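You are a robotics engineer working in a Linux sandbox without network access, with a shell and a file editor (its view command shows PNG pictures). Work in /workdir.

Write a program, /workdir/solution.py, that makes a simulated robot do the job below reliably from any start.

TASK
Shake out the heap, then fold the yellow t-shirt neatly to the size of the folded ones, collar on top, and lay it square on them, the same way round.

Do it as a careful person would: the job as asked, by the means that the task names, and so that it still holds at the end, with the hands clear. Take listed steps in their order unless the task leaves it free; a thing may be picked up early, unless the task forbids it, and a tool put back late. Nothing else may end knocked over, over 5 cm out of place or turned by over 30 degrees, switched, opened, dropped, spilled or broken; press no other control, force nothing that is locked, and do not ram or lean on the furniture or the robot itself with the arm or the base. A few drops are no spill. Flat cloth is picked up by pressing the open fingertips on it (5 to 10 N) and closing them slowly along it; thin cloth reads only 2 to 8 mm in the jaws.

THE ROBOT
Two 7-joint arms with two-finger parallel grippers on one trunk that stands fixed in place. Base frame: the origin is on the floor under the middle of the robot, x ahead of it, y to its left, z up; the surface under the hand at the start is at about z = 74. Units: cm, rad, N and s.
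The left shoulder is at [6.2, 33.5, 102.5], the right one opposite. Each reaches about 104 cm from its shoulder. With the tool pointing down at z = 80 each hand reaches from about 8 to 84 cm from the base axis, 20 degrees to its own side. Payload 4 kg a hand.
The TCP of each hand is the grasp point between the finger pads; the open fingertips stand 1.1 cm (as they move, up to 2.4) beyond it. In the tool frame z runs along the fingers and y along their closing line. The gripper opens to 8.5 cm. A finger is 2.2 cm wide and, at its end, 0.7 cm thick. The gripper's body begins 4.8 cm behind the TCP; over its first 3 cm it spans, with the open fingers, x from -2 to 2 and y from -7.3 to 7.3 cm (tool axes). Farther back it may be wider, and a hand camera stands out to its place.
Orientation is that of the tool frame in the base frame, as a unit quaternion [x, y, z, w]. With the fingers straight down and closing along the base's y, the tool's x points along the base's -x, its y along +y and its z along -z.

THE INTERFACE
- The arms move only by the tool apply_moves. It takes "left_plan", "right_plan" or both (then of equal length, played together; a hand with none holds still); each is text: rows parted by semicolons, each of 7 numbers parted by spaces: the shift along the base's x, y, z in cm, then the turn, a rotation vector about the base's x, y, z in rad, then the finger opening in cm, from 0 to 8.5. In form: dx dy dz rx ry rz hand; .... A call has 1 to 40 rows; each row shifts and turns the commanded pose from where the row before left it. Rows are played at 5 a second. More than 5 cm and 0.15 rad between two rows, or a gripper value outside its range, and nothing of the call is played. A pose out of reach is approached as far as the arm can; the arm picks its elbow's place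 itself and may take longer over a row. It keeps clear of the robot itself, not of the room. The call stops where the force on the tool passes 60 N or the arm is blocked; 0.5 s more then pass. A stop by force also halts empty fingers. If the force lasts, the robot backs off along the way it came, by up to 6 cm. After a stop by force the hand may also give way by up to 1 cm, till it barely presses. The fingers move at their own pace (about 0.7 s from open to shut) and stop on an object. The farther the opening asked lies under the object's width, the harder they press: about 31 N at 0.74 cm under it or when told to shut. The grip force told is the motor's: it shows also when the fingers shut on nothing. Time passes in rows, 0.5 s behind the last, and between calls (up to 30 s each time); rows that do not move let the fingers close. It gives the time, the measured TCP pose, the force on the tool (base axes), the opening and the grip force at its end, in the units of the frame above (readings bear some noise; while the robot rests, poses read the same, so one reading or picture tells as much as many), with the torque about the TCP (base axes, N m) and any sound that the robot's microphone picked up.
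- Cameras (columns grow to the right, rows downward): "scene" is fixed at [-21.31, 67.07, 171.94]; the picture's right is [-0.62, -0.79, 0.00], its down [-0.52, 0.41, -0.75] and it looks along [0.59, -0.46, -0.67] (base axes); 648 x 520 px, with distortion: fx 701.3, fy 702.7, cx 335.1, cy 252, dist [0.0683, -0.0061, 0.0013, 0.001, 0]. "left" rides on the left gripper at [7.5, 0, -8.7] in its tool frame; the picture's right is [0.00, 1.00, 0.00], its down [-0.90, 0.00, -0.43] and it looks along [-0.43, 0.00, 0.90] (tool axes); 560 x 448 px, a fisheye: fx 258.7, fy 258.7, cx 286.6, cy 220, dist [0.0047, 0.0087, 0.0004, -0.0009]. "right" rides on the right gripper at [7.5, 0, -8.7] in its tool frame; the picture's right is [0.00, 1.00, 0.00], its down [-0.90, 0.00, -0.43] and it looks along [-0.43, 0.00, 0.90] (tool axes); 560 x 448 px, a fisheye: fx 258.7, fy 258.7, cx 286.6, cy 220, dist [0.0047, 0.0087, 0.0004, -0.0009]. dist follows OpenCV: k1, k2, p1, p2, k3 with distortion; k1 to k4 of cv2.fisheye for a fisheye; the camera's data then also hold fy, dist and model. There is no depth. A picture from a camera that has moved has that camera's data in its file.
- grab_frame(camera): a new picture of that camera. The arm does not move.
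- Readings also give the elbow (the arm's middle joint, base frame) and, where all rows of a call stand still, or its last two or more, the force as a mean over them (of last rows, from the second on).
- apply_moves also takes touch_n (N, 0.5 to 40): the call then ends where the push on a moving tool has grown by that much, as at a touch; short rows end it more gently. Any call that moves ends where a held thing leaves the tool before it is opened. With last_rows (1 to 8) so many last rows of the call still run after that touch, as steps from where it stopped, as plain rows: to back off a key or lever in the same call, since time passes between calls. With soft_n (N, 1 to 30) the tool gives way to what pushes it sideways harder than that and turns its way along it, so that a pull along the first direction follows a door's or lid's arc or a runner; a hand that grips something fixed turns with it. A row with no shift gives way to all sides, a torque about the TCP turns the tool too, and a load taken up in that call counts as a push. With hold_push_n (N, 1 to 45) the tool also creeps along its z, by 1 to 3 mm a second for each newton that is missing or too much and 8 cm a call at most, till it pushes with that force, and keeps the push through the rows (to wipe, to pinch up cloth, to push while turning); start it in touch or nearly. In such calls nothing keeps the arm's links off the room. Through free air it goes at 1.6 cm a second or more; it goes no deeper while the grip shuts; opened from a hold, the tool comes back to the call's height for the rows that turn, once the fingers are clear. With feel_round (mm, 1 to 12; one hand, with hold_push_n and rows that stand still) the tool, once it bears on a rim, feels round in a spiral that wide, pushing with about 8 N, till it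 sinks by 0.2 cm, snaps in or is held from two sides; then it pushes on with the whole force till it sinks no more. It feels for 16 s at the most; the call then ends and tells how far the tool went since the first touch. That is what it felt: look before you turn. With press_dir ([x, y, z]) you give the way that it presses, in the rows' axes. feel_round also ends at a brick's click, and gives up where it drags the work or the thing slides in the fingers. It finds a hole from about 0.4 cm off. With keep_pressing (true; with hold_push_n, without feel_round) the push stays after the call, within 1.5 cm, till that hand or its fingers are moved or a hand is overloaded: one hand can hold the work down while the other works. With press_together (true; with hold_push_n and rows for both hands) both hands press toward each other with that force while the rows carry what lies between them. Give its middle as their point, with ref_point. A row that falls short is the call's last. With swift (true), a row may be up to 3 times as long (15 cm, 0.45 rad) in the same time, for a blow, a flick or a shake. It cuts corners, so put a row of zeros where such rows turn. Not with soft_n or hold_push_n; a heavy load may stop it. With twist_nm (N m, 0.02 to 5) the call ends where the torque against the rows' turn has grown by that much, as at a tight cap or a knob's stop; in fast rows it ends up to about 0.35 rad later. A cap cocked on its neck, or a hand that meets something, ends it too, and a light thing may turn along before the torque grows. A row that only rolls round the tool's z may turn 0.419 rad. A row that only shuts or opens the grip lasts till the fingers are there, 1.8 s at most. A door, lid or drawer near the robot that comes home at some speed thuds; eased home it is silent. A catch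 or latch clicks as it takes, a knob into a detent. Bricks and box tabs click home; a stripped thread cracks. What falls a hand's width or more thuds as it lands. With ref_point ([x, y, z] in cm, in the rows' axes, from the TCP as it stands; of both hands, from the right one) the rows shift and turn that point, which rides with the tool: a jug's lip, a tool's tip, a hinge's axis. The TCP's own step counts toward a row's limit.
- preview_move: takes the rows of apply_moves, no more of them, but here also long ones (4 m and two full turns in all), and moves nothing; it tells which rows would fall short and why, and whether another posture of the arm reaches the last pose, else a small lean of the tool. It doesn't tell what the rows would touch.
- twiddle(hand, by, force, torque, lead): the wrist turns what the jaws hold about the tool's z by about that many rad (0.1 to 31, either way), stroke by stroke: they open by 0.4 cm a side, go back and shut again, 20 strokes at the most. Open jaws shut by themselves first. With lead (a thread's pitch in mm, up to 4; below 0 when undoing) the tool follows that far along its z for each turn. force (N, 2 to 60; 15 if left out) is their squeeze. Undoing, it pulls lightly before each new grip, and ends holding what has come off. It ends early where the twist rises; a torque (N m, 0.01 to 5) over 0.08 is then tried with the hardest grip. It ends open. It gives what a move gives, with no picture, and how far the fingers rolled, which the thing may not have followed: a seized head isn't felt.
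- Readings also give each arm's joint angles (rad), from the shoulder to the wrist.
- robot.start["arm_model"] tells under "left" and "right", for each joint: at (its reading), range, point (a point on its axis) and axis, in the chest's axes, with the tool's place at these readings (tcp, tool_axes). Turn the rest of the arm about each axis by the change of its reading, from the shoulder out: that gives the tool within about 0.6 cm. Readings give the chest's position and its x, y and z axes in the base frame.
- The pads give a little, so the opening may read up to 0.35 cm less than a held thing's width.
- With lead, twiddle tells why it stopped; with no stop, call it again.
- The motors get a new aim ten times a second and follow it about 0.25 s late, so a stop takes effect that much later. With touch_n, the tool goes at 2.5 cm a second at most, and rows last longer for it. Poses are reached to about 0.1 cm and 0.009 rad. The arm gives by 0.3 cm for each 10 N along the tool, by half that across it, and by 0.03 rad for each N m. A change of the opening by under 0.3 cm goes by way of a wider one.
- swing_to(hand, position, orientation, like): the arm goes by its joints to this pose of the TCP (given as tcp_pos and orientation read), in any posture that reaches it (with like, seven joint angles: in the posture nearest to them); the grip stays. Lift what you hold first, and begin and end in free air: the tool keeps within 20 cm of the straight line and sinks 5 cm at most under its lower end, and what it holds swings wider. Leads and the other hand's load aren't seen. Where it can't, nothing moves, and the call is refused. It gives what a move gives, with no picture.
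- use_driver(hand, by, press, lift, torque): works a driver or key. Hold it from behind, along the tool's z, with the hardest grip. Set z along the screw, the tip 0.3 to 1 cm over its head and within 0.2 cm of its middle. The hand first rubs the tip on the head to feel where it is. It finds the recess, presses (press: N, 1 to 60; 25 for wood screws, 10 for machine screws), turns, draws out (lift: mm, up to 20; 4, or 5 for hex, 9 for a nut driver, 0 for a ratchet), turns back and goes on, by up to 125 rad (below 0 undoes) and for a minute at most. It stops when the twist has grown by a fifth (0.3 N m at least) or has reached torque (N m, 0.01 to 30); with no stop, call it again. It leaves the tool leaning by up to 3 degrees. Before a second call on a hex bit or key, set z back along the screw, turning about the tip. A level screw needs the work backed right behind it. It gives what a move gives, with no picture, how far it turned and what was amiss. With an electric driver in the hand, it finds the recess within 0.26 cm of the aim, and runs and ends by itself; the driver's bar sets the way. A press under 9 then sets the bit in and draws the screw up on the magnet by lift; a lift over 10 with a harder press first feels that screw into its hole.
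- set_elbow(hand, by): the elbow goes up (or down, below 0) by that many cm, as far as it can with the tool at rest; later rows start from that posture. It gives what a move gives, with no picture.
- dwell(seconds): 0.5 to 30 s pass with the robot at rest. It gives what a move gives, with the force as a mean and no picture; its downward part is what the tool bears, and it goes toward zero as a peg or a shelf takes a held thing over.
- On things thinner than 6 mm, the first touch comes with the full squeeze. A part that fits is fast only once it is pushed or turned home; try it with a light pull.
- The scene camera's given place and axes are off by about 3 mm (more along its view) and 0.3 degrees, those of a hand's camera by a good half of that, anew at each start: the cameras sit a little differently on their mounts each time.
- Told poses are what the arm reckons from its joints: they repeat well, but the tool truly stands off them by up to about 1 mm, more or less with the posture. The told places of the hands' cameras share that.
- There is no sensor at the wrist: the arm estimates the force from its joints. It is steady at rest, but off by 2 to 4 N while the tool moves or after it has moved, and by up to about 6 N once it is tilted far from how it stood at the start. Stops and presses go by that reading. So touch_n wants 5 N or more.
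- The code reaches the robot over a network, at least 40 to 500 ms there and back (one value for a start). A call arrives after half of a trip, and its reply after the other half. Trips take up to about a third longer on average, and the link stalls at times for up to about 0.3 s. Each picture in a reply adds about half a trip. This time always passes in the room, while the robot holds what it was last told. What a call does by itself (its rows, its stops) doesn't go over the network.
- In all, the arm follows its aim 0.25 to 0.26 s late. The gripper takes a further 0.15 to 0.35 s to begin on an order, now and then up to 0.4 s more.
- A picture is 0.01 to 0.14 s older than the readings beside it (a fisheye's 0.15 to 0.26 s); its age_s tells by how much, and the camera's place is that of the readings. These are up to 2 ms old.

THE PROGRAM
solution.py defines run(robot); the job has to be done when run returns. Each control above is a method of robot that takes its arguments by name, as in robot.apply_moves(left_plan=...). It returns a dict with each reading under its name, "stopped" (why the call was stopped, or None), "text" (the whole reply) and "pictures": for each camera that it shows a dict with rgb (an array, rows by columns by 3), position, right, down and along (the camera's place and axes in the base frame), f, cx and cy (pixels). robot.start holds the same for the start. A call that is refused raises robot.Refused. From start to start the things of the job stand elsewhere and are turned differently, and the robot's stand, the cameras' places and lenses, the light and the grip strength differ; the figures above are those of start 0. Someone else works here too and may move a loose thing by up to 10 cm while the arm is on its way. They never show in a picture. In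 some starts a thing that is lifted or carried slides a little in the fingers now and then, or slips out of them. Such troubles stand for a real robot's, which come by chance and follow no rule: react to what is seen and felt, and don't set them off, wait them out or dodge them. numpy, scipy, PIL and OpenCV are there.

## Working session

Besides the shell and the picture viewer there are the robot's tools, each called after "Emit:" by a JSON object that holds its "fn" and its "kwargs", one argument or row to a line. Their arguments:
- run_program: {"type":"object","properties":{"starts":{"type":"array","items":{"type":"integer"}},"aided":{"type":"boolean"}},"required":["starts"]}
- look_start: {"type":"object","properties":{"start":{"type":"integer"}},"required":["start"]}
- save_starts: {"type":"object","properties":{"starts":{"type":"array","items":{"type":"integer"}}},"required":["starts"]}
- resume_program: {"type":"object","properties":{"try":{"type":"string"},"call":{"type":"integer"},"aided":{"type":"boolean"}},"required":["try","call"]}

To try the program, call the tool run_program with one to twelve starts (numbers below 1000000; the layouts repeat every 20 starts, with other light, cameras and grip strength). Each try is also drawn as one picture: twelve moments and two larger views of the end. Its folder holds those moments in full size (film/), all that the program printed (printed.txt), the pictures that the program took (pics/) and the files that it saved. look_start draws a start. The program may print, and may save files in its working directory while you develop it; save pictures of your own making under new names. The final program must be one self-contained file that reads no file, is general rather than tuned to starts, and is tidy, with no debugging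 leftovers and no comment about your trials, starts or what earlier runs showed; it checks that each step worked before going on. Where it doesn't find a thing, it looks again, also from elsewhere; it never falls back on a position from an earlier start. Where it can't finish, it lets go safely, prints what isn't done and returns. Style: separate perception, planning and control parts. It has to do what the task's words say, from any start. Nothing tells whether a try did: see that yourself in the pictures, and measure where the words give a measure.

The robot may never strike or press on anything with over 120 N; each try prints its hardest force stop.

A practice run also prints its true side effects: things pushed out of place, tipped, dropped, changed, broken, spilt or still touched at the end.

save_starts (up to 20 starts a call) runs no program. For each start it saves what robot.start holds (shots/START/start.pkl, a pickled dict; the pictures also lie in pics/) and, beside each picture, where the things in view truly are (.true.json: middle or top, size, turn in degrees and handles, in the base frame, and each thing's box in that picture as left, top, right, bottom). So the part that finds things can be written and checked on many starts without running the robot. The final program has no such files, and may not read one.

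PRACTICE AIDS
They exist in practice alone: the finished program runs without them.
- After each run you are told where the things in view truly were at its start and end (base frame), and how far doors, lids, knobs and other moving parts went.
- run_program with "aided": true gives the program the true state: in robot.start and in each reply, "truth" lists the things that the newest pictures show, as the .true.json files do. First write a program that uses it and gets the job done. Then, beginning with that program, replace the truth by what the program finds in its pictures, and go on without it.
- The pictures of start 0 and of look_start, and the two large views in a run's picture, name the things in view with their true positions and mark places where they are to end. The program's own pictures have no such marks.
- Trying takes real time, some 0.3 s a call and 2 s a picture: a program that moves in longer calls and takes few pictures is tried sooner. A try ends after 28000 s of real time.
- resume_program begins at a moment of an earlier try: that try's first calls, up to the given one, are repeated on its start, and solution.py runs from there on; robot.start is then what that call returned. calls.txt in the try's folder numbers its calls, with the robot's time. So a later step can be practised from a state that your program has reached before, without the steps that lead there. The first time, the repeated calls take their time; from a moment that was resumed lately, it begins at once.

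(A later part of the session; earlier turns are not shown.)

```bash
cd /workdir; sed -n 1,420p dev/sol.py
```

```text
"""Shake out a crumpled t-shirt, fold it and lay it on the pile of folded ones.

The shirt is hung from its corners and drawn out on the table until it lies flat on its face.
Both sides are turned in, the hem is carried up to the shoulders, and the bundle is turned over
on to the pile and patted flat. The hand cameras check the steps; if one fails, the shirt is spread anew.

Units are cm, N and degrees; positions are in the robot's base frame.
"""
import itertools
import math
from dataclasses import dataclass, replace

import cv2
import numpy as np
from scipy.optimize import least_squares
from scipy.spatial.transform import Rotation

def note(*a): pass  # DEV
HANDS = ('left', 'right')
SIDE = {'left': 1, 'right': -1}
TABLE = 74.0
WIDE_OPEN = 8.5
MAX_MISFIT, MAX_JUT = 2.5, 1.5           # a neat fold: off the pile's size and edges, and sticking out


# ------------------------------------------------------------------ geometry

def unit(v):
    return np.asarray(v, float) / max(np.linalg.norm(v), 1e-9)


def distance(a, b):
    return np.linalg.norm(np.subtract(a, b), axis=-1)


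def heading(degrees):
    return np.array([math.cos(math.radians(degrees)), math.sin(math.radians(degrees))])


def bearing(v):
    return math.degrees(math.atan2(v[1], v[0]))


def nearest_angle(angle, to, period=360):
    return angle + period * round((to - angle) / period)


def angle_between(a, b):
    return abs(nearest_angle(a, b) - b)


def rectangle(u0, u1, v0, v1):
    return np.array([(u0, v0), (u1, v0), (u1, v1), (u0, v1)], float)


def mirrored(half):
    return np.array(half + [(-u, v) for u, v in half[::-1]], float)


@dataclass
class Frame:
    """Plane coordinates on a garment: u across it, v from the collar towards the hem."""
    origin: np.ndarray
    angle: float

    @property
    def v(self):
        return heading(self.angle)

    @property
    def u(self):
        return heading(self.angle + 90)

    def world(self, uv):
        uv = np.asarray(uv, float)
        return self.origin + uv[..., :1] * self.u + uv[..., 1:] * self.v

    def local(self, xy):
        offset = np.asarray(xy) - self.origin
        return np.stack([offset @ self.u, offset @ self.v], -1)


# ---------------------------------------------------------------- perception

PX = 5                                   # pixels per cm in the views from above
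X_RANGE, Y_RANGE = (14, 86), (-60, 70)
TABLE_FRONT = 21.3

# The flat shirt: its usual outline, the part that has to be cloth, and the bounds of all cloth.
SHIRT_LENGTH, BODY_HALF, SLEEVE_V, SLEEVE_AREA = 38.3, 14.3, 9.8, 42
SHIRT_OUTLINE = mirrored([(0, 0.9), (5, 0), (11.7, 3.5), (17, 6.5), (17.5, 15), (BODY_HALF, 16),
                          (BODY_HALF, SHIRT_LENGTH)])
SHIRT_CORE = mirrored([(0, 2.2), (5, 1.3), (11, 5.2), (15, 9), (15, 12), (12.9, 15), (12.9, 30), (12.2, 35.8)])
SHIRT_BOUNDS = mirrored([(7, -1.3), (24, 4), (24, 19), (16, 22), (16, 41)])


def to_xy(row, col):
    return np.stack([X_RANGE[1] - (np.asarray(row) + 0.5) / PX, Y_RANGE[1] - (np.asarray(col) + 0.5) / PX], -1)


def to_pixel(xy):
    xy = np.asarray(xy, float)
    return np.stack([(Y_RANGE[1] - xy[..., 1]) * PX - 0.5, (X_RANGE[1] - xy[..., 0]) * PX - 0.5], -1)


GRID = to_xy(*np.mgrid[:(X_RANGE[1] - X_RANGE[0]) * PX, :(Y_RANGE[1] - Y_RANGE[0]) * PX])


def project(picture, points):
    """Pixels of base-frame points in a hand camera's fisheye picture."""
    offset = points - picture['position']
    x, y, z = (offset @ np.asarray(picture[axis]) for axis in ('right', 'down', 'along'))
    radius = np.hypot(x, y) + 1e-9
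    angle = np.arctan2(radius, z)
    scale = angle * np.polyval([*picture['dist'][3::-1], 1.0], angle ** 2) / radius
    pixels = np.stack([x * scale * picture['f'] + picture['cx'], y * scale * picture['fy'] + picture['cy']], -1)
    pixels[angle > 1.1] = -10
    return pixels.astype('f4')


def from_above(picture, z, grid=GRID):
    """The picture redrawn as a map of the level plane at height z."""
    pixels = project(picture, np.dstack([grid, np.full(grid.shape[:2], z)]))
    return cv2.remap(picture['rgb'], pixels, None, cv2.INTER_LINEAR)


def disc(radius):
    return cv2.getStructuringElement(cv2.MORPH_ELLIPSE, (2 * radius + 1, 2 * radius + 1))


def morph(mask, operation, radius):
    return cv2.morphologyEx(mask.astype('u1'), operation, disc(radius)) > 0


def contours(mask):
    return cv2.findContours(mask.astype('u1'), cv2.RETR_EXTERNAL, cv2.CHAIN_APPROX_NONE)[0]


def filled(polygons):
    mask = np.zeros(GRID.shape[:2], 'u1')
    for polygon in polygons:
        cv2.fillPoly(mask, [np.round(polygon).astype('i4')], 1)
    return mask > 0


def area_of(mask):
    return mask.sum() / PX ** 2


def sample(image, xy):
    return cv2.remap(image.astype('f4'), to_pixel(xy)[None].astype('f4'), None, cv2.INTER_LINEAR)[0]


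def offset_between(views, regions, reach):
    """How far the fine detail of the first view lies off that of the second, up to a reach in cm."""
    details = []
    for view, region in zip(views, regions):
        green = view[..., 1].astype('f4')
        detail = cv2.GaussianBlur(green, (0, 0), 0.9) - cv2.GaussianBlur(green, (0, 0), 2.5)
        details.append(np.tanh(detail / 5) * region)
    rim, fine = int(reach * PX), 5
    scores = cv2.matchTemplate(details[0], details[1][rim:-rim, rim:-rim], cv2.TM_CCORR)
    scores = cv2.resize(scores, None, fx=fine, fy=fine, interpolation=cv2.INTER_CUBIC)
    return ((len(scores) - 1) / 2 - np.array(cv2.minMaxLoc(scores)[3][::-1])) / (fine * PX)


def classify(view):
    """Masks of the green mat, yellow cloth, pink cloth and the red print; colours are taken relative to the mat's."""
    red, green, blue = np.moveaxis(cv2.GaussianBlur(view, (0, 0), 0.8).astype('f4'), -1, 0)
    warm, cool = np.log((red + 4) / (green + 4)), np.log((blue + 4) / (green + 4))
    mat = lit = (green > 45) & (GRID[..., 0] > TABLE_FRONT)
    for _ in range(2):
        if mat.any():
            warm, cool = warm - np.median(warm[mat]), cool - np.median(cool[mat])
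        mat = lit & (abs(warm) < 0.12) & (abs(cool) < 0.15)
    yellow = (warm - cool > 0.32) & (cool < -0.1) & (warm > 0.06) & (red > 31)
    glaring = (green > 236) & (red > 0.94 * green) & (np.minimum(red, green) - blue > 25) & (warm > 0.06)
    pink = (warm > 0.14) & (cool > -0.02) & (warm > cool) & (red > 86)
    bleached = (red > 248) & (green > 232) & (blue > 228)
    print_limit = np.where(morph(bleached, cv2.MORPH_CLOSE, 3 * PX), 0.38, 0.62)
    printed = (warm > print_limit) & (cool > -0.3) & (red > 66)
    return {'mat': mat, 'yellow': yellow | glaring, 'pink': pink | bleached, 'red': printed}


def mat_offset(pictures):
    """How far the mat's grid lines in the first picture lie off those in the second."""
    views = [from_above(picture, TABLE) for picture in pictures]
    middle = np.mean([picture['position'][:2] for picture in pictures], 0)
    below = (distance(GRID, middle) < 36) & (GRID[..., 0] > TABLE_FRONT + 2)
    return offset_between(views, [below & morph(classify(view)['mat'], cv2.MORPH_ERODE, PX) for view in views], 1.2)


def aligned(pictures, offsets):
    """A pair of pictures with the cameras' places corrected by what the offsets measured so far agree on."""
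    half = np.r_[np.median(offsets, 0), 0] / 2
    return [dict(picture, position=picture['position'] - s * half) for picture, s in zip(pictures, (1, -1))]


def table_mask(mat):
    """The table top, with all that lies on it; the floor around it has much the colour of the shirt."""
    edges = contours(morph(mat, cv2.MORPH_OPEN, PX))
    return filled([cv2.convexHull(np.vstack(edges))] if edges else [])


def cloth_mask(view, colour):
    """Masks of the cloth of a colour, with whatever is printed on it, and of the print."""
    masks = classify(view)
    cloth = morph(masks[colour] & table_mask(masks['mat']), cv2.MORPH_OPEN, 1)
    printed = masks['red'] & morph(cloth, cv2.MORPH_CLOSE, 4 * PX)
    return filled(contours(morph(cloth | printed, cv2.MORPH_CLOSE, 2))), masks['red']


class Sight:
    """The largest piece of cloth of a colour, as the given pictures all show it from above at height z."""

    def __init__(self, pictures, z, colour='yellow'):
        self.pictures, self.z = pictures, z
        self.views = [from_above(picture, z) for picture in pictures]
        masks, reds = zip(*(cloth_mask(view, colour) for view in self.views))
        edge = max(contours(np.all(masks, 0)), key=cv2.contourArea, default=np.zeros((1, 1, 2)))
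        self.mask = filled([edge])
        self.area = area_of(self.mask)
        self.points = GRID[self.mask]
        self.outline = to_xy(edge[:, 0, 1], edge[:, 0, 0])
        self.prints = [GRID[red & self.mask] for red in reds]
        self.print_areas = [len(points) / PX ** 2 for points in self.prints]


def best_placement(mask, shapes):
    """The frame in which weighted polygons (u, v) cover the mask best."""
    scale, half = 2, 60
    small = cv2.resize(mask.astype('f4'), None, fx=scale / PX, fy=scale / PX, interpolation=cv2.INTER_AREA)
    small = cv2.copyMakeBorder(small, half, half, half, half, cv2.BORDER_CONSTANT)
    middle = np.array([0, (shapes[0][0][:, 1].min() + shapes[0][0][:, 1].max()) / 2])
    fits = []
    for angle in range(0, 360, 3):
        frame = Frame(np.zeros(2), angle)
        kernel = np.zeros((2 * half + 1, 2 * half + 1), 'f4')
        for polygon, weight in shapes:
            corners = half - frame.world(polygon - middle)[:, ::-1] * scale
            cv2.fillPoly(kernel, [np.round(corners * 16).astype('i4')], weight, shift=4)
        _, score, _, (col, row) = cv2.minMaxLoc(cv2.matchTemplate(small, kernel, cv2.TM_CCORR))
        centre = np.array([X_RANGE[1] - (row + 0.5) / scale, Y_RANGE[1] - (col + 0.5) / scale])
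        fits.append((score, Frame(centre - frame.world(middle), angle)))
    return max(fits, key=lambda fit: fit[0])[1]


def find_hem(sight):
    """Frame at the middle of the hem, and which share of the lower body's edge lies in place."""
    w, depth = BODY_HALF, 15
    frame = best_placement(sight.mask, [(rectangle(-w - 2.5, w + 2.5, -depth, 2.5), -1.0),
                                        (rectangle(-w, w, -depth, 0), 1.0),
                                        (rectangle(-w + 2.5, w - 2.5, -depth, -2.5), 0.05)])
    edge = [(u, 0) for u in np.arange(-w, w, 0.5)] + [(s * w, -v) for s in (1, -1) for v in np.arange(0, depth, 0.5)]
    gaps = distance(frame.world(edge)[:, None], sight.outline).min(1)
    return frame, np.mean(gaps < 1.5)


@dataclass
class Flat:
    """The flat shirt that fits a sight best: a frame at the top of its collar, and how well it fits."""
    frame: Frame
    overlap: float
    flaw: float                          # cm^2 of cloth that are missing or astray
    face_up: bool


def find_flat_shirt(sight):
    frame = best_placement(sight.mask, [(SHIRT_OUTLINE, 1.0)])
    for _ in range(3):
        u, v = frame.local(sight.outline).T
        sides = [(abs(u - s * BODY_HALF) < 2.5) & (v > 19) & (v < 34) for s in (1, -1)]
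        collar = (abs(u) < 7) & (v < 15)
        if min(on.sum() for on in (*sides, collar)) < 30:
            break
        slope, offset = np.mean([np.polyfit(v[on], u[on], 1) for on in sides], 0)
        frame = Frame(frame.world([offset, np.percentile(v[collar], 8)]), frame.angle + math.degrees(math.atan(slope)))
    shapes = SHIRT_OUTLINE, SHIRT_CORE, SHIRT_BOUNDS
    usual, core, bounds = (filled([to_pixel(frame.world(shape))]) for shape in shapes)
    return Flat(frame, area_of(sight.mask & usual) / area_of(sight.mask | usual),
                area_of(core & ~sight.mask) + area_of(sight.mask & ~bounds), max(sight.print_areas) > 2)


def find_box(outline, angle, span=12):
    """The rectangle that follows an outline best: a frame at its middle, and its width and length."""
    fits = []
    for turn in np.arange(angle - span, angle + span + 0.1, 0.5):
        frame = Frame(np.zeros(2), turn)
        points = frame.local(outline)
        edges = np.r_[np.percentile(points, 8, 0), np.percentile(points, 92, 0)]
        for _ in range(3):
            gaps = np.abs(np.tile(points, 2) - edges)
            for i in np.unique(gaps.argmin(1)):
                edges[i] = np.median(points[gaps.argmin(1) == i, i % 2])
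        box = Frame(frame.world((edges[:2] + edges[2:]) / 2), turn)
        fits.append((np.minimum(gaps.min(1), 1.0).mean(), box, edges[2:] - edges[:2]))
    return min(fits, key=lambda fit: fit[0])[1:]


def extent(frame, points):
    local = frame.local(points)
    return local.min(0), local.max(0)


@dataclass
class Parcel:
    """A partly or wholly folded shirt: a frame at the top of its collar, its width and length, and what juts out."""
    frame: Frame
    size: np.ndarray
    jut: float


def find_parcel(sight, angle):
    box, size = find_box(sight.outline, angle)
    low, high = extent(box, sight.outline)
    jut = max(-low[0] - size[0] / 2, *(high - size / 2))
    return Parcel(Frame(box.world([0, low[1]]), box.angle), np.array([size[0], size[1] / 2 - low[1]]), jut)


def top_height(sight):
    """Height of the top of a sight's cloth, from how far apart the two cameras see its pattern."""
    a, b = (np.asarray(picture['position']) for picture in sight.pictures)
    inside = morph(sight.mask, cv2.MORPH_ERODE, PX)
    parallax = offset_between(sight.views, [inside] * 2, 3) @ (b - a)[:2] / distance(a[:2], b[:2]) ** 2
    return sight.z + ((a[2] + b[2]) / 2 - sight.z) * parallax / (1 + parallax)


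@dataclass
class Pile:
    """The top shirt of the pile: a frame at its middle, its width and length, its height and its outline."""
    frame: Frame
    size: np.ndarray
    z: float
    outline: np.ndarray


def find_pile(pictures):
    """The pile, or None if it isn't seen clearly. A folded shirt's print is nearer to the fold than to the collar."""
    sight = Sight(pictures, TABLE + 4, 'pink')
    if not 200 < sight.area < 500:
        return None
    top = top_height(sight)
    sight = Sight(pictures, top - 1, 'pink')
    if top < TABLE + 1 or max(sight.print_areas) < 6:
        return None
    frame, size = find_box(sight.outline, bearing(np.vstack(sight.prints).mean(0) - sight.points.mean(0)), 40)
    low, high = extent(frame, sight.outline)
    if (high - low - size).max() > 3.5:
        return None
    return Pile(Frame(frame.world((low + high) / 2), frame.angle), high - low, top, sight.outline)


def pile_has_moved(pictures, pile):
    """Whether pink cloth shows beside the place where the pile stood."""
    pink = np.all([cloth_mask(from_above(picture, pile.z - 1), 'pink')[0] for picture in pictures], 0)
    outside = (abs(pile.frame.local(GRID)) - pile.size / 2).max(-1)
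    return area_of(pink & (outside > 2) & (outside < 10)) > 12


def stacking_fault(pictures, pile):
    """What is wrong with the way the shirt lies on the pile, or None."""
    sight = Sight(pictures, pile.z + 1.7)
    if sight.area < 150 or distance(sight.points.mean(0), pile.frame.origin) > 8 or pile_has_moved(pictures, pile):
        return 'the shirt is not on the pile'
    if max(sight.print_areas) < 3 or pile.frame.local(np.vstack(sight.prints).mean(0))[1] < 0:
        return 'the shirt lies the wrong way round'
    low, high = extent(pile.frame, sight.outline)
    misfit = abs(np.r_[low + pile.size / 2, high - pile.size / 2, high - low - pile.size]).max()
    parcel = find_parcel(sight, pile.frame.angle)
    note('error', round(misfit, 2), round(parcel.jut, 2), round(parcel.frame.angle - pile.frame.angle))  # DEV
    if misfit > MAX_MISFIT or angle_between(parcel.frame.angle, pile.frame.angle) > 8:
        return 'the shirt does not lie square on the pile'
    corners = pile.frame.world(rectangle(-1, 1, -0.7, 1) * pile.size / 2)
    if parcel.jut > MAX_JUT or distance(corners[:, None], sight.points).min(1).max() > MAX_MISFIT + MAX_JUT:
        return 'the shirt on the pile is not folded square'
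    return None


@dataclass
class Corner:
    point: np.ndarray
    outward: np.ndarray
    bluntness: float                     # share of a disc around it that is cloth


def corner_at(sight, point, bluntness=0.0):
    return Corner(point, unit(point - sight.points[distance(sight.points, point) < 4].mean(0)), bluntness)


def find_corners(sight):
    """Where the outline juts out, sharpest first."""
    kernel = disc(4 * PX).astype('f4')
    cover = sample(cv2.filter2D(sight.mask.astype('f4'), -1, kernel / kernel.sum()), sight.outline)
    corners = []
    for i in np.argsort(cover):
        point = sight.outline[i]
        if (cover[i] < 0.46 or not corners) and point[0] > TABLE_FRONT + 2.5 \
                and all(distance(point, other.point) > 6 for other in corners):
            corners.append(corner_at(sight, point, cover[i]))
    return corners


# ----------------------------------------------------------- planning: poses

def finger_reach(opening):
    """How far the fingertips stand beyond the TCP; they swing out as they close."""
    return math.sqrt(5.715 ** 2 - (opening / 2 - 0.5) ** 2) - 3.21


TIP = finger_reach(0)
UPPER_ARM, FOREARM, HAND_LENGTH = 42.1, 31.4, 33.4
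SHOULDER = {hand: np.array([6.2, 33.3 * SIDE[hand], 102.5]) for hand in HANDS}

# Balls that fill a hand: place in the tool's axes from the fingertips, and radius.
HAND_BALLS = np.array([(0, 0, -2, 1.5), (0, 3, -7.5, 3), (0, -3, -7.5, 3), (0, 0, -13, 4.5), (0, 0, -20, 4.5),
                       (0, 0, -27, 4.5), (7.5, 0, -11, 3), (6, 0, -19, 3.5)])


@dataclass
class Pose:
```

```bash
cd /workdir; sed -n 420,780p dev/sol.py
```

```text
class Pose:
    """Place of the shut fingertips, the hand's turn about the vertical, and the way the fingers lean."""
    tip: np.ndarray
    yaw: float
    lean: np.ndarray = (0.0, 0.0)

    def __post_init__(self):
        self.tip, self.lean = np.array(self.tip, float), np.array(self.lean, float)

    def axes(self):
        tilt = cv2.Rodrigues(np.radians([self.lean[1], -self.lean[0], 0.0]))[0]
        c, s = heading(self.yaw)
        return tilt @ np.array([[-c, -s, 0], [-s, c, 0], [0, 0, -1]])

    def tcp(self):
        return self.tip - TIP * self.axes()[:, 2]

    def shifted(self, xy=(0, 0), z=0.0):
        return replace(self, tip=self.tip + [*xy, z])

    def steps_to(self, other, step, turn):
        angle = math.hypot(other.yaw - self.yaw, *(other.lean - self.lean))
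        return max(1, math.ceil(distance(other.tcp(), self.tcp()) / step), math.ceil(angle / turn))

    def towards(self, other, share):
        return Pose(self.tip + share * (other.tip - self.tip), self.yaw + share * (other.yaw - self.yaw),
                    self.lean + share * (other.lean - self.lean))


def middle_yaw(hand, xy):
    """The yaw at which the wrist can roll equally far both ways."""
    return bearing(np.asarray(xy)[:2] - SHOULDER[hand][:2]) - 180


def rest_pose(hand):
    return Pose([42, 5 + 44 * SIDE[hand], 112], -180)


def arm_shape(hand, pose):
    """Balls (x, y, z, radius) along an arm with its elbow up, and how far it is beyond its limits."""
    axes, shoulder = pose.axes(), SHOULDER[hand]
    wrist = pose.tip - HAND_LENGTH * axes[:, 2]
    span = distance(wrist, shoulder)
    along = (wrist - shoulder) / span
    inner = min((UPPER_ARM ** 2 - FOREARM ** 2 + span ** 2) / (2 * span), UPPER_ARM)
    elbow = shoulder + inner * along + math.sqrt(UPPER_ARM ** 2 - inner ** 2) * unit([0, 0, 1] - along[2] * along)
    bend = math.degrees(math.acos(np.clip(unit(wrist - elbow) @ axes[:, 2], -1, 1)))
    links = np.c_[np.r_[np.linspace(shoulder, elbow, 7)[:-1], np.linspace(elbow, wrist, 6)], np.full(12, 7.0)]
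    balls = np.c_[pose.tip + HAND_BALLS[:, :3] @ axes.T, HAND_BALLS[:, 3]]
    roll = abs(pose.yaw - middle_yaw(hand, wrist))
    excess = [span - 68, 30 - span, (bend - 102) / 3, (roll - 172) / 5, TABLE + 2 - (balls[1:, 2] - balls[1:, 3]).min()]
    return np.vstack([balls, links]), np.maximum(excess, 0)


def strain(poses, apart=True):
    """Terms that are zero while the poses are well within reach and, if asked, the arms well apart."""
    balls, terms = map(list, zip(*(arm_shape(hand, pose) for hand, pose in poses.items())))
    if apart and len(balls) == 2:
        a, b = balls
        gaps = distance(a[:, None, :3], b[:, :3]) - a[:, None, 3] - b[:, 3]
        terms.append([0.7 * np.linalg.norm(np.maximum(5 - gaps, 0))])
    return np.concatenate(terms)


def eased(poses, level=False):
    """The poses with the hands leant as little as reach and clearance ask for, and the strain left.

    With level, a hand only leans about its closing line, so that both fingertips touch down together.
    """
    ways = {hand: heading(pose.yaw)[None] if level else np.eye(2) for hand, pose in poses.items()}

    def leant(amounts):
        return {hand: replace(pose, lean=pose.lean + amount @ ways[hand])
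                for (hand, pose), amount in zip(poses.items(), np.split(amounts, len(poses)))}

    def solve(guess, apart):
        return least_squares(lambda amounts: np.r_[strain(leant(amounts), apart), amounts / 18], guess,
                             x_scale=10.0, ftol=1e-3, max_nfev=25)

    if not strain(poses).any():
        return poses, 0.0
    within_reach = solve(np.zeros(sum(map(len, ways.values()))), False)
    fit = solve(within_reach.x, True)
    return leant(fit.x), float(np.linalg.norm(fit.fun))


def ease_path(path):
    return [eased(poses)[0] for poses in path]


class Pair:
    """Both hands holding one edge of the cloth; the wrists turn along with the line between them."""

    def __init__(self, poses):
        left, right = (poses[hand].tip[:2] for hand in HANDS)
        self.poses, self.middle, self.span = poses, (left + right) / 2, distance(left, right)
        self.direction = nearest_angle(bearing(left - right), 90)

    def at(self, middle, z, direction):
        reach = self.span / 2 * heading(direction)
        return {hand: Pose([*np.add(middle, SIDE[hand] * reach), z], pose.yaw + direction - self.direction)
                for hand, pose in self.poses.items()}

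    def hoist(self, over, z, direction):
        """A path that lifts the cloth clear of the table and turns it."""
        return [self.at(self.middle + way * (over - self.middle), TABLE + rise * (z - TABLE),
                        self.direction + turn * (direction - self.direction))
                for way, rise, turn in ((0.15, 0.36, 0), (0.4, 0.77, 0.1), (0.6, 0.98, 0.4), (0.8, 1, 0.7), (1, 1, 1))]


def arc_path(start, ends, rise, count=8):
    """Half circles from the poses to the end points, flattened to a share of their height."""
    path = []
    for angle in np.linspace(0, math.pi, count + 1)[1:]:
        poses = {}
        for hand, pose in start.items():
            way = ends[hand] - pose.tip
            height = rise * np.linalg.norm(way[:2]) / 2 * math.sin(angle)
            poses[hand] = Pose(pose.tip + way * (1 - math.cos(angle)) / 2 + [0, 0, height], pose.yaw)
        path.append(poses)
    return path


# ---------------------------------------------------------- planning: grasps

@dataclass
class Grasp:
    """A pinch: the point between the open fingers, their closing line, and how the hand slides as they shut."""
    point: np.ndarray
    closing: np.ndarray
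    opening: float
    slide: float


@dataclass
class Hold:
    """A grasp for one hand or for each, the poses for them, and how awkward those are."""
    grasps: dict
    poses: dict
    cost: float


MAX_COST = 4.0


def edge_grasp(point, outward, bite=2.2, opening=3.0, slide=-0.9):
    """One finger stands just outside an edge, the other bite cm inside it."""
    return Grasp(point + (opening / 2 - bite) * outward, outward, opening, slide)


def corner_grasp(corner, turn=0, inset=1.6):
    return Grasp(corner.point - inset * corner.outward, heading(bearing(corner.outward) + turn), 4.0, -1.0)


def plan_hold(grasps, direction=None):
    """The least strained way to take the grasps, with room to turn the line between them to a direction."""
    turn = 0.0
    if direction is not None:
        turn = direction - nearest_angle(bearing(grasps['left'].point - grasps['right'].point), 90)
    holds = []
    for flips in itertools.product((0, 180), repeat=len(grasps)):
        poses = {}
        for (hand, grasp), flip in zip(grasps.items(), flips):
            yaw = nearest_angle(bearing(grasp.closing) - 90 + flip, middle_yaw(hand, grasp.point) - turn / 2)
            poses[hand] = Pose([*grasp.point, TABLE], yaw)
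        poses, cost = eased(poses, level=True)
        for hand, pose in poses.items():
            roll = pose.yaw - middle_yaw(hand, pose.tip)
            cost += (max(abs(roll), abs(roll + turn)) / 130) ** 4
        holds.append(Hold(grasps, poses, cost))
    return min(holds, key=lambda hold: hold.cost)


def two_corner_hold(first, second):
    holds = []
    for left, right in ((first, second), (second, first)):
        if unit(left.point - right.point)[1] > -0.25:
            for turns in itertools.product((0, 90), repeat=2):
                hold = plan_hold({'left': corner_grasp(left, turns[0]), 'right': corner_grasp(right, turns[1])}, 95)
                holds.append(replace(hold, cost=hold.cost + 0.3 * np.count_nonzero(turns)))
    return min(holds, key=lambda hold: hold.cost)


def widest_hold(corners, drawn_out):
    """Two sharp corners far apart, or None. Of a shirt just drawn out, the corner that hung lowest is wanted."""
    def merit(pair):
        a, b = pair
        span, sharpness = distance(a.point, b.point), -60 * (a.bluntness + b.bluntness)
        return sharpness + (0.3 * span + 0.8 * max(a.point[0], b.point[0]) if drawn_out else span)

    pairs = [(a, b) for a, b in itertools.combinations(corners, 2) if distance(a.point, b.point) > 24]
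    holds = (two_corner_hold(*pair) for pair in sorted(pairs, key=merit, reverse=True)[:4])
    return next((hold for hold in holds if hold.cost < MAX_COST), None)


def sleeve_hold(sight, shirt):
    edge = shirt.local(sight.outline)
    return two_corner_hold(*(corner_at(sight, sight.outline[np.argmax(edge @ [s, -0.5])]) for s in (1, -1)))


def edge_point(sight, frame, near, outward):
    """The outermost point of the outline on the line through a point, all in a frame's coordinates."""
    edge = frame.local(sight.outline) - near
    aside = abs(edge @ [outward[1], -outward[0]])
    return near + np.multiply(outward, (edge @ outward)[aside < aside.min() + 0.8].max())


def hem_hold(sight, hem):
    edge = hem.local(sight.outline)
    grasps = {}
    for hand, s in SIDE.items():
        u, v = edge[np.argmax(edge @ [s, 1] - 3 * np.maximum(distance(edge, [s * BODY_HALF, 0]) - 4, 0))]
        grasps[hand] = edge_grasp(hem.world([u - s * 1.3, v]), hem.v)
    return plan_hold(grasps, 0)


def side_hold(sight, shirt):
    """The shoulder and the lower side seam that are farthest from the robot."""
    slope = unit([0.5, -0.87])
    shoulder = edge_point(sight, shirt, [10.5, 4], slope)
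    seam = edge_point(sight, shirt, [BODY_HALF, 34], [1, 0])
    return plan_hold({'left': edge_grasp(shirt.world(shoulder), shirt.world(slope) - shirt.origin),
                      'right': edge_grasp(shirt.world(seam), shirt.u)})


def plan_side_fold(sight, shirt, side, width):
    """The hold and the end points that turn a sleeve and a side of the body in.

    A sleeve that lies rucked up draws out before the body follows, so it is carried farther.
    The hem is turned in farther than the shoulder, as it flares when the bundle hangs.
    """
    cloth = shirt.local(sight.points) * [side, 1]
    upper = cloth[cloth[:, 1] < 24]
    sleeve = (upper[upper[:, 0] > upper[:, 0].max() - 3, 1].mean() + SLEEVE_V) / 2
    hem = np.percentile(cloth[cloth[:, 0] > 10, 1], 99.5) - 2
    slack = 0.035 * max(SLEEVE_AREA - np.sum(upper[:, 0] > BODY_HALF) / PX ** 2, 0)
    grasps, ends = {}, {}
    for hand, v, line, z in (('left', sleeve, width / 2 - 0.4 - slack, 1.3), ('right', hem, width / 2 - 1.7, 1.0)):
        point = edge_point(sight, shirt, [0, v], [side, 0])
        grasps[hand] = edge_grasp(shirt.world(point), side * shirt.u)
        ends[hand] = np.r_[shirt.world([side * (2 * line + 2.3) - point[0], v]), TABLE + z]
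    return plan_hold(grasps), ends


def plan_half_fold(sight, strip, length):
    """The hold and the end points that carry the hem up to the shoulders."""
    grasps, ends = {}, {}
    for hand, s in SIDE.items():
        u, v = edge_point(sight, strip, [s * 5.5, 0], [0, 1])
        grasps[hand] = edge_grasp(strip.world([u, v]), strip.v, 2.5, 3.5)
        ends[hand] = np.r_[strip.world([u, 2 * length - v + 3.5]), TABLE + 1.6]
    return plan_hold(grasps), ends


def bundle_hold(sight, bundle):
    """Both ends of the fold, with the hands leant apart."""
    grasps, poses, yaw = {}, {}, nearest_angle(bundle.angle - 90, -180)
    for hand, lean in (('left', 14), ('right', -20)):
        point = bundle.world(edge_point(sight, bundle, [SIDE[hand] * 6.6, 0], [0, 1]))
        grasps[hand] = edge_grasp(point, bundle.v, 3.2, 4.6, -1.2)
        poses[hand] = Pose([*grasps[hand].point, TABLE], yaw, lean * heading(yaw))
    return Hold(grasps, poses, 0.0)


def stacking_paths(pair, bundle, pile):
    """The way of the hanging bundle to beyond the pile, and the way that draws it over the pile, face up."""
    hang, half, middle = bundle.size[1] - 1.0, pile.size[1] / 2, bundle.frame.world([0, bundle.size[1] / 2])
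    turn = nearest_angle(pile.frame.angle - bundle.frame.angle - 180, 90)

    def over_pile(v, z):
        return pair.at(pile.frame.world([0, v]), pile.z + z, pair.direction + turn)

    carry = [pair.at((pair.middle + middle) / 2, TABLE + 10, pair.direction),
             pair.at(middle, TABLE + hang + 4, pair.direction),
             pair.at((middle + pile.frame.world([0, -16])) / 2, pile.z + hang + 5, pair.direction + turn / 2),
             over_pile(-16, hang + 4)]
    lay = [over_pile(*place) for place in ((-15, hang - 2), (-5, hang - 7), (2.5, 7.5), (half - 4.1, 4.3))]
    return carry, lay


def patting_path(pile):
    """Pats of the wide open right hand all over the shirt on the pile, from below its collar to its fold."""
    yaw = nearest_angle(pile.frame.angle, middle_yaw('right', pile.frame.origin), 180)
    path = []
    for v, u in itertools.product((-4.5, -1.5, 1.5, 4.5, 7.5), (-2.2, 2.2)):
        pose = Pose([*pile.frame.world([u, v]), pile.z + finger_reach(WIDE_OPEN) - TIP], yaw)
        pose = eased({'right': pose}, level=True)[0]['right']
        path += [{'right': pose.shifted(z=z)} for z in (5.5, 1.3, 1.3, 5.5)]
    return path


# ------------------------------------------------------------------- control

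class Setback(Exception):
    """A step didn't work; the hands have to let go and look again."""


class Arms:
    UPRIGHT = [0.0, 0.4, 0.0, 1.4, 0.0, 1.4, 0.0]

    def __init__(self, robot):
        self.robot, self.reading, self.camera_offsets = robot, robot.start, []
        self.grip = {hand: float(np.clip(self.reading[hand + '_opening'], 0, WIDE_OPEN)) for hand in HANDS}

    def pose(self, hand):
        axes = Rotation.from_quat(self.reading[hand + '_orientation']).as_matrix()
        tip = self.reading[hand + '_tcp_pos'] + TIP * axes[:, 2]
        lean = unit(axes[:2, 2]) * math.degrees(math.acos(np.clip(-axes[2, 2], -1, 1)))
        yaw = -bearing(Pose(tip, 0, lean).axes().T @ axes[:, 0])
        roll = -SIDE[hand] * math.degrees(self.reading[hand + '_joint angles'][6])
        return Pose(tip, nearest_angle(yaw, middle_yaw(hand, tip) + roll), lean)

    def poses(self, hands=HANDS):
        return {hand: self.pose(hand) for hand in hands}

    def holds(self, hand):
        return self.grip[hand] == 0 and self.reading[hand + '_opening'] > 0.06

    def thinnest_hold(self):
        return min(self.reading[hand + '_opening'] for hand in HANDS)

    def check_hold(self, hands=HANDS):
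        if not all(map(self.holds, hands)):
            raise Setback('the cloth is not in the fingers')

    def play(self, rows, **options):
        """Play rows for one hand or both; tells why they were stopped or refused, else None."""
        plans = {hand + '_plan': '; '.join(' '.join(f'{value:.4f}' for value in row) for row in plan)
                 for hand, plan in rows.items()}
        try:
            self.reading = self.robot.apply_moves(**plans, **options)
        except self.robot.Refused as refusal:
            note('REFUSED', refusal)  # DEV
            return f'refused: {refusal}'
        self.grip.update({hand: plan[-1][6] for hand, plan in rows.items()})
        return self.reading['stopped']

    def follow(self, path, step=4.8, grip=None, **options):
        """Move through a list of {hand: pose} in rows of a given length; tells by how much the end is missed."""
        if step > 5:
            options['swift'] = True
        turn = 17 if step > 5 else 8
        chain = [self.poses(path[0])]
        for goal in path:
            start = chain[-1]
            count = max(start[h].steps_to(goal[h], step, turn) for h in goal)
            chain += [{h: start[h].towards(goal[h], (i + 1) / count) for h in goal} for i in range(count)]
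        rows = {hand: [[*(b[hand].tcp() - a[hand].tcp()),
                        *Rotation.from_matrix(b[hand].axes() @ a[hand].axes().T).as_rotvec(),
                        self.grip[hand] if grip is None else grip] for a, b in zip(chain, chain[1:])]
                for hand in path[0]}
        for first in range(0, len(chain) - 1, 40):
            if self.play({hand: plan[first:first + 40] for hand, plan in rows.items()}, **options):
                break
        return max(distance(self.pose(hand).tip, goal.tip) for hand, goal in path[-1].items())

    def move(self, path, tolerance=1.5, **options):
        miss = self.follow(path, **options)
        if miss > tolerance:
            raise Setback(f'the arms stopped {miss:.0f} cm short')
```

```bash
cd /workdir; sed -n 780,1100p dev/sol.py
```

```text
    def carry(self, path, tolerance=4.0, **options):
        """Move with the cloth in the fingers."""
        self.move(ease_path(path), tolerance, **options)
        self.check_hold(path[0])

    def pinch(self, hold, push=7, feel_down=False):
        """Press the open fingertips on the cloth and shut them along it."""
        opening = max(grasp.opening for grasp in hold.grasps.values())

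        def above(height):
            return {hand: pose.shifted(z=height + finger_reach(opening) - TIP
                                       + 1.1 * math.sin(math.radians(np.linalg.norm(pose.lean))))
                    for hand, pose in hold.poses.items()}

        self.move([above(13)], step=11, grip=opening)
        if feel_down:
            self.follow([above(0.15)], step=1.0, touch_n=7)
        else:
            self.move([above(1.5), above(0.15)], step=3.9)
        self.play({hand: [[0] * 6 + [opening]] * 4 for hand in hold.grasps}, hold_push_n=push)
        widths, rows = np.linspace(opening, 0, 4), {}
        for hand, grasp in hold.grasps.items():
            rises = np.diff([finger_reach(width) for width in widths])
            rises[0] -= np.clip((push - self.reading[hand + '_force'][2]) * 0.03, -0.2, 0.2)
            rows[hand] = [[*(grasp.slide / 3 * grasp.closing), rise, 0, 0, 0, width]
                          for rise, width in zip(rises, widths[1:])] + [[0] * 7]
        self.play(rows)
        for _ in range(2):
            self.tighten([hand for hand in hold.grasps if self.reading[hand + '_finger_force'] < 18])
        self.check_hold(hold.grasps)

    def tighten(self, hands):
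        """Fingers that came to rest on soft cloth without squeezing it bite again."""
        if hands:
            self.play({hand: [[0] * 6 + [max(self.reading[hand + '_opening'] + 0.1, 0.45)], [0] * 7, [0] * 7]
                       for hand in hands})

    def let_go(self, hands=HANDS, away=(0, 0), opening=3.0):
        self.play({hand: [[0, 0, 0.2, 0, 0, 0, opening]] + [[0, 0, 0, 0, 0, 0, opening]] * 2 for hand in hands})
        poses = self.poses(hands)
        self.follow([{hand: pose.shifted(away, 0.8) for hand, pose in poses.items()},
                     {hand: pose.shifted(away, np.clip(100 - pose.tip[2], 0.8, 11)) for hand, pose in poses.items()}])

    def shake(self, hands, stroke, times):
        down, up = [0, 0, -stroke, 0, 0, 0, 0], [0, 0, stroke, 0, 0, 0, 0]
        self.play({hand: [down, up, [0] * 7] * times for hand in hands}, swift=True)
        self.check_hold(hands)

    def unwind(self, hand):
        """Bring an arm whose joints have wound round back into its plain posture."""
        joints = self.reading[hand + '_joint angles']
        if joints[1] < 0 or max(abs(joints[0]), abs(joints[2]), abs(joints[4])) > 1.9:
            pose = rest_pose(hand)
            try:
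                self.reading = self.robot.swing_to(hand=hand, position=pose.tcp().tolist(), like=self.UPRIGHT,
                                                   orientation=Rotation.from_matrix(pose.axes()).as_quat().tolist())
            except self.robot.Refused:
                return

    def pictures(self, centre, height):
        """Hold both hands over a place and take a picture with each."""
        x, y = centre
        poses = eased({hand: Pose([x + 2, y + 14 * SIDE[hand], TABLE + height], -180) for hand in HANDS})[0]
        for _ in range(2):
            for hand in HANDS:
                self.unwind(hand)
            halfway = eased({hand: self.pose(hand).towards(poses[hand], 0.5) for hand in HANDS})[0]
            if self.follow([halfway, poses], step=11, grip=WIDE_OPEN) < 3:
                break
        pictures = [self.robot.grab_frame(camera=hand)['pictures'][hand] for hand in HANDS]
        self.camera_offsets.append(mat_offset(pictures))
        return aligned(pictures, self.camera_offsets)


# ----------------------------------------------------------------------- job

class Job:
    WORK_X = 47.0                        # the flat shirt lies along this line, its hem towards the pile
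    SHIRT_LOOKOUTS = ((46, 16), (46, -18), (50, 38), (60, 10))
    PILE_LOOKOUTS = ((44, -22), (50, -28), (40, -14), (48, 0), (48, 28))
    SPREAD_STEPS, ATTEMPTS = 24, 6

    def __init__(self, robot):
        self.arms, self.pile = Arms(robot), None
        self.leeway = 0.0                # cm by which the checks between the folds are eased

    @property
    def border(self):
        """The least y to which cloth and fingers may go on the table without touching the pile."""
        return float(np.clip(self.pile.outline[:, 1].max() + 3.5, -5, 8))

    def near_pile(self, point):
        return cv2.pointPolygonTest(self.pile.outline.astype('f4'), tuple(map(float, point)), True) > -3.5

    def locate_pile(self):
        last_seen = [self.pile.frame.origin + [0, 4]] if self.pile else []
        for centre in (*last_seen, *self.PILE_LOOKOUTS):
            pile = find_pile(self.arms.pictures(centre, 36))
            note('pile', pile and (pile.frame, pile.size, pile.z))  # DEV
            if pile:
                self.pile = pile
                return
        raise Setback('the pile is not in sight')

    def look(self, centre, height, z):
        """A sight of the shirt; it also shows whether the pile still stands where it did."""
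        pictures = self.arms.pictures(centre, height)
        pink = Sight(pictures[1:], self.pile.z - 1, 'pink')
        if 0.75 < pink.area / self.pile.size.prod() < 1.1:
            self.pile.outline = pink.outline
        return Sight(pictures, z)

    def locate_shirt(self):
        for centre in self.SHIRT_LOOKOUTS:
            sight = self.look(centre, 44, TABLE + 0.4)
            if sight.area > 60 and distance(sight.points.mean(0), centre) > 18:
                sight = self.look(np.clip(sight.points.mean(0), (42, -24), (58, 36)), 44, TABLE + 0.4)
            if sight.area > 60:
                return sight
        raise Setback('the shirt is not in sight')

    def hang_by_one(self, corner):
        """Lift the shirt by one corner, shake it and draw it out along the table."""
        on_pile = self.near_pile(corner.point)
        hand, other = HANDS if corner.point[1] > 8 else HANDS[::-1]
        self.arms.follow([{other: rest_pose(other)}], step=11)
        self.arms.pinch(plan_hold({hand: corner_grasp(corner, inset=4.0 if on_pile else 1.6)}), feel_down=on_pile)
        yaw = self.arms.pose(hand).yaw
        self.arms.carry([{hand: Pose([*corner.point, 104], yaw)}, {hand: Pose([44, 15, 128], yaw)}])
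        self.arms.shake([hand], 13, 3)
        near, far = np.array([46, self.border + 3]), np.array([44, self.border + 43])
        start, end = (near, far + [0, 5]) if hand == 'left' else (far - [0, 3], near)
        self.arms.carry([{hand: Pose([*xy, z], yaw)} for xy, z in ((start, 122), ((start + end) / 2, 96), (end, 76))])
        self.arms.let_go([hand], opening=4)

    def hang_by_two(self, hold):
        """Lift the shirt by two corners, stretch and shake it, and draw it out towards the robot."""
        self.arms.pinch(hold)
        pair, y = Pair(self.arms.poses()), self.border + 22.5
        pair.span = min(pair.span - 1, 42)
        self.arms.carry(pair.hoist([48, y], 119, 95))
        stretch = (47 - pair.span) / 2 * heading(95)
        self.arms.follow([{hand: pose.shifted(SIDE[hand] * stretch) for hand, pose in self.arms.poses().items()}],
                         step=1.0, touch_n=5)
        pair.span = Pair(self.arms.poses()).span - 2.5
        note('span', pair.span + 2.5)  # DEV
        self.arms.carry([pair.at([48, y], 119, 95)])
        self.arms.shake(HANDS, 12, 3)
        self.arms.carry([pair.at([x, y], z, 92) for x, z in ((68, 115), (67, 104), (42, 82), (29.5, 76))])
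        self.arms.let_go(opening=4)

    def lay_by_hem(self, hold):
        """Lift the shirt by the corners of its hem and lay it out, with the same face up as before."""
        self.arms.pinch(hold)
        pair, hem_y = Pair(self.arms.poses()), max(-1, self.border + 1)
        self.arms.carry(pair.hoist([self.WORK_X, hem_y + 34], 118, 0))
        self.arms.shake(HANDS, 6, 1)
        self.arms.carry([pair.at([self.WORK_X, hem_y + y], z, 0)
                         for y, z in ((39, 114), (26, 100), (13, 86), (5, 78.5), (0, 75))], tolerance=2)
        self.arms.let_go(away=(0, -1.5))

    def turn_over(self, hold):
        """Lift the flat shirt by its far side and lay it on its face."""
        self.arms.pinch(hold)
        pair = Pair(self.arms.poses())
        y, direction = pair.middle[1], 180 - pair.direction
        self.arms.carry(pair.hoist([52, y], 115, direction))
        self.arms.shake(HANDS, 6, 1)
        self.arms.carry([pair.at([x, y], z, direction) for x, z in ((69, 112), (68, 103), (46, 82), (35, 75.5))])
        self.arms.let_go(away=(-1.5, 0))

    def recover(self):
        """Lay down what the hands still hold, clear of the pile, and let go."""
        holding = [hand for hand in HANDS if self.arms.holds(hand)]
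        free = [hand for hand in HANDS if hand not in holding]
        if free:
            self.arms.let_go(free, opening=5)
        if not holding:
            return
        poses = self.arms.poses(holding)
        middle = np.mean([pose.tip for pose in poses.values()], 0)
        if middle[2] > TABLE + 3:
            for hand in free:
                self.arms.follow([{hand: rest_pose(hand)}])
            shift, top = [self.WORK_X, self.border + 22] - middle[:2], min(middle[2] + 15, 122)
            self.arms.follow(ease_path([{hand: replace(pose, lean=(0, 0)).shifted(xy, z - pose.tip[2])
                                         for hand, pose in poses.items()}
                                        for xy, z in (((0, 0), top), (shift, top), (shift + [-6, 0], TABLE + 4))]))
        self.arms.let_go(holding, opening=5)

    def spread_once(self, sight, flat, history):
        """Do what brings the shirt nearer to lying flat on its face; tells which step that was."""
        corners = find_corners(sight)
        clear = [corner for corner in corners if not self.near_pile(corner.point)]
        hem, fit = find_hem(sight)
        note('hem', hem, round(fit, 2))  # DEV
        options = []
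        if flat.overlap > 0.82 and flat.face_up and angle_between(flat.frame.angle, -90) < 20:
            options.append((self.turn_over, lambda: side_hold(sight, flat.frame)))
        hem_shows = fit > (0.78 if flat.overlap > 0.8 else 0.9) and sight.area > 620
        if hem_shows and angle_between(hem.angle, -45) < 80 and history[-2:] != [self.lay_by_hem] * 2:
            options.append((self.lay_by_hem, lambda: hem_hold(sight, hem)))
        if flat.overlap > 0.77:
            options.append((self.hang_by_two, lambda: sleeve_hold(sight, flat.frame)))
        patience = 2 if sight.area < 660 else 3
        twisted = history[-patience:] == [self.hang_by_two] * patience
        if twisted:
            clear.sort(key=lambda corner: -corner.point[0])
        else:
            options.append((self.hang_by_two, lambda: widest_hold(clear, history[-1:] == [self.hang_by_two])))
        if history[-2:] != [None] * 2:
            for step, plan in options:
                hold = plan()
                if hold and hold.cost < MAX_COST and not any(self.near_pile(g.point) for g in hold.grasps.values()):
                    note('step', step.__name__, round(hold.cost, 1))  # DEV
                    step(hold)
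                    return step
        choices = clear or corners
        if not choices:
            raise Setback('no corner of the shirt is in reach')
        note('step', 'hang_by_one')  # DEV
        self.hang_by_one(choices[history[-3:].count(None) % len(choices)])
        return self.hang_by_one

    def spread(self):
        """Shake the shirt out until it lies flat on its face, the hem towards the pile."""
        history = []
        for _ in range(self.SPREAD_STEPS):
            sight = self.locate_shirt()
            flat = find_flat_shirt(sight)
            note('see', round(sight.area), flat)  # DEV
            smooth = flat.flaw < 5 and (flat.overlap > 0.92 or history[-2:] == [self.lay_by_hem] * 2)
            if smooth and not flat.face_up and angle_between(flat.frame.angle, -90) < 10:
                return sight, flat.frame
            try:
                history.append(self.spread_once(sight, flat, history))
            except Setback as setback:
                note('setback', setback)  # DEV
                history.append(None)
                self.recover()
        raise Setback('the shirt would not lie flat')

    def fold_over(self, hold, ends, rise, away):
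        self.arms.pinch(hold)
        self.arms.carry(arc_path(self.arms.poses(), ends, rise), tolerance=1.5)
        self.arms.let_go(away=1.5 * away)

    def check_parcel(self, frame, size, length_tolerance):
        """Look at the folded shirt; it has to be of a given size and free of loose ends."""
        sight = self.look(frame.world([0, size[1] / 2]), 36, TABLE + 0.9)
        parcel = find_parcel(sight, frame.angle)
        note('parcel', parcel)  # DEV
        if max(*(abs(parcel.size - size) - [1.2, length_tolerance]), parcel.jut - 1.3) > self.leeway:
            raise Setback('a fold came out untidy')
        return sight, parcel

    def check_bundle(self, frame):
        return self.check_parcel(frame, self.pile.size - [1.2, 0.6], 1.3)

    def fold(self, sight, shirt):
        width, length = self.pile.size
        for side in (1, -1):
            self.fold_over(*plan_side_fold(sight, shirt, side, width), 0.8, -side * shirt.u)
        sight, strip = self.check_parcel(shirt, (width - 1.7, SHIRT_LENGTH), 2.5)
        self.fold_over(*plan_half_fold(sight, strip.frame, length - 0.9), 0.7, -strip.frame.v)
        return self.check_bundle(strip.frame)

    def take_bundle(self, sight, bundle, tries=3):
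        """Pinch the bundle's fold, again if the fingers have caught only its upper layers."""
        self.arms.pinch(bundle_hold(sight, bundle.frame), push=9)
        if tries == 1 or self.arms.thinnest_hold() > 0.45:
            return bundle
        note('setback', 'thin')  # DEV
        self.arms.let_go(opening=4.6)
        return self.take_bundle(*self.check_bundle(bundle.frame), tries - 1)

    def stack(self, sight, bundle):
        """Lift the bundle by its fold and turn it over on to the pile."""
        bundle = self.take_bundle(sight, bundle)
        carry, lay = stacking_paths(Pair(self.arms.poses()), bundle, self.pile)
        self.arms.carry(carry, tolerance=3)
        self.arms.carry(lay, tolerance=1.5, step=3)
        self.arms.let_go(away=1.5 * self.pile.frame.v, opening=3.5)
        self.check_stack()

    def pat_flat(self):
        path = patting_path(self.pile)
        self.arms.move([{'left': rest_pose('left'), 'right': path[0]['right'].shifted(z=7)}], tolerance=3, step=11)
        self.arms.follow(path, step=2.5)
        self.arms.follow([{'right': self.arms.pose('right').shifted(z=10)}])
        self.check_stack()

    def check_stack(self):
        fault = stacking_fault(self.arms.pictures(self.pile.frame.origin + [0, 4], 36), self.pile)
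        if fault:
            raise Setback(fault)

    def attempt(self):
        if not self.pile:
            self.locate_pile()
        sight, bundle = self.fold(*self.spread())
        self.locate_pile()
        self.stack(sight, bundle)
        self.pat_flat()


def run(robot):
    job = Job(robot)
    for _ in range(job.ATTEMPTS):
        try:
            job.attempt()
            print('The shirt lies folded on the pile.')
            return
        except Setback as setback:
            problem = setback
            note('SETBACK', setback)  # DEV
            job.recover()
            job.leeway += 0.15
    print(f'The shirt is not folded on the pile: {problem}.')
```

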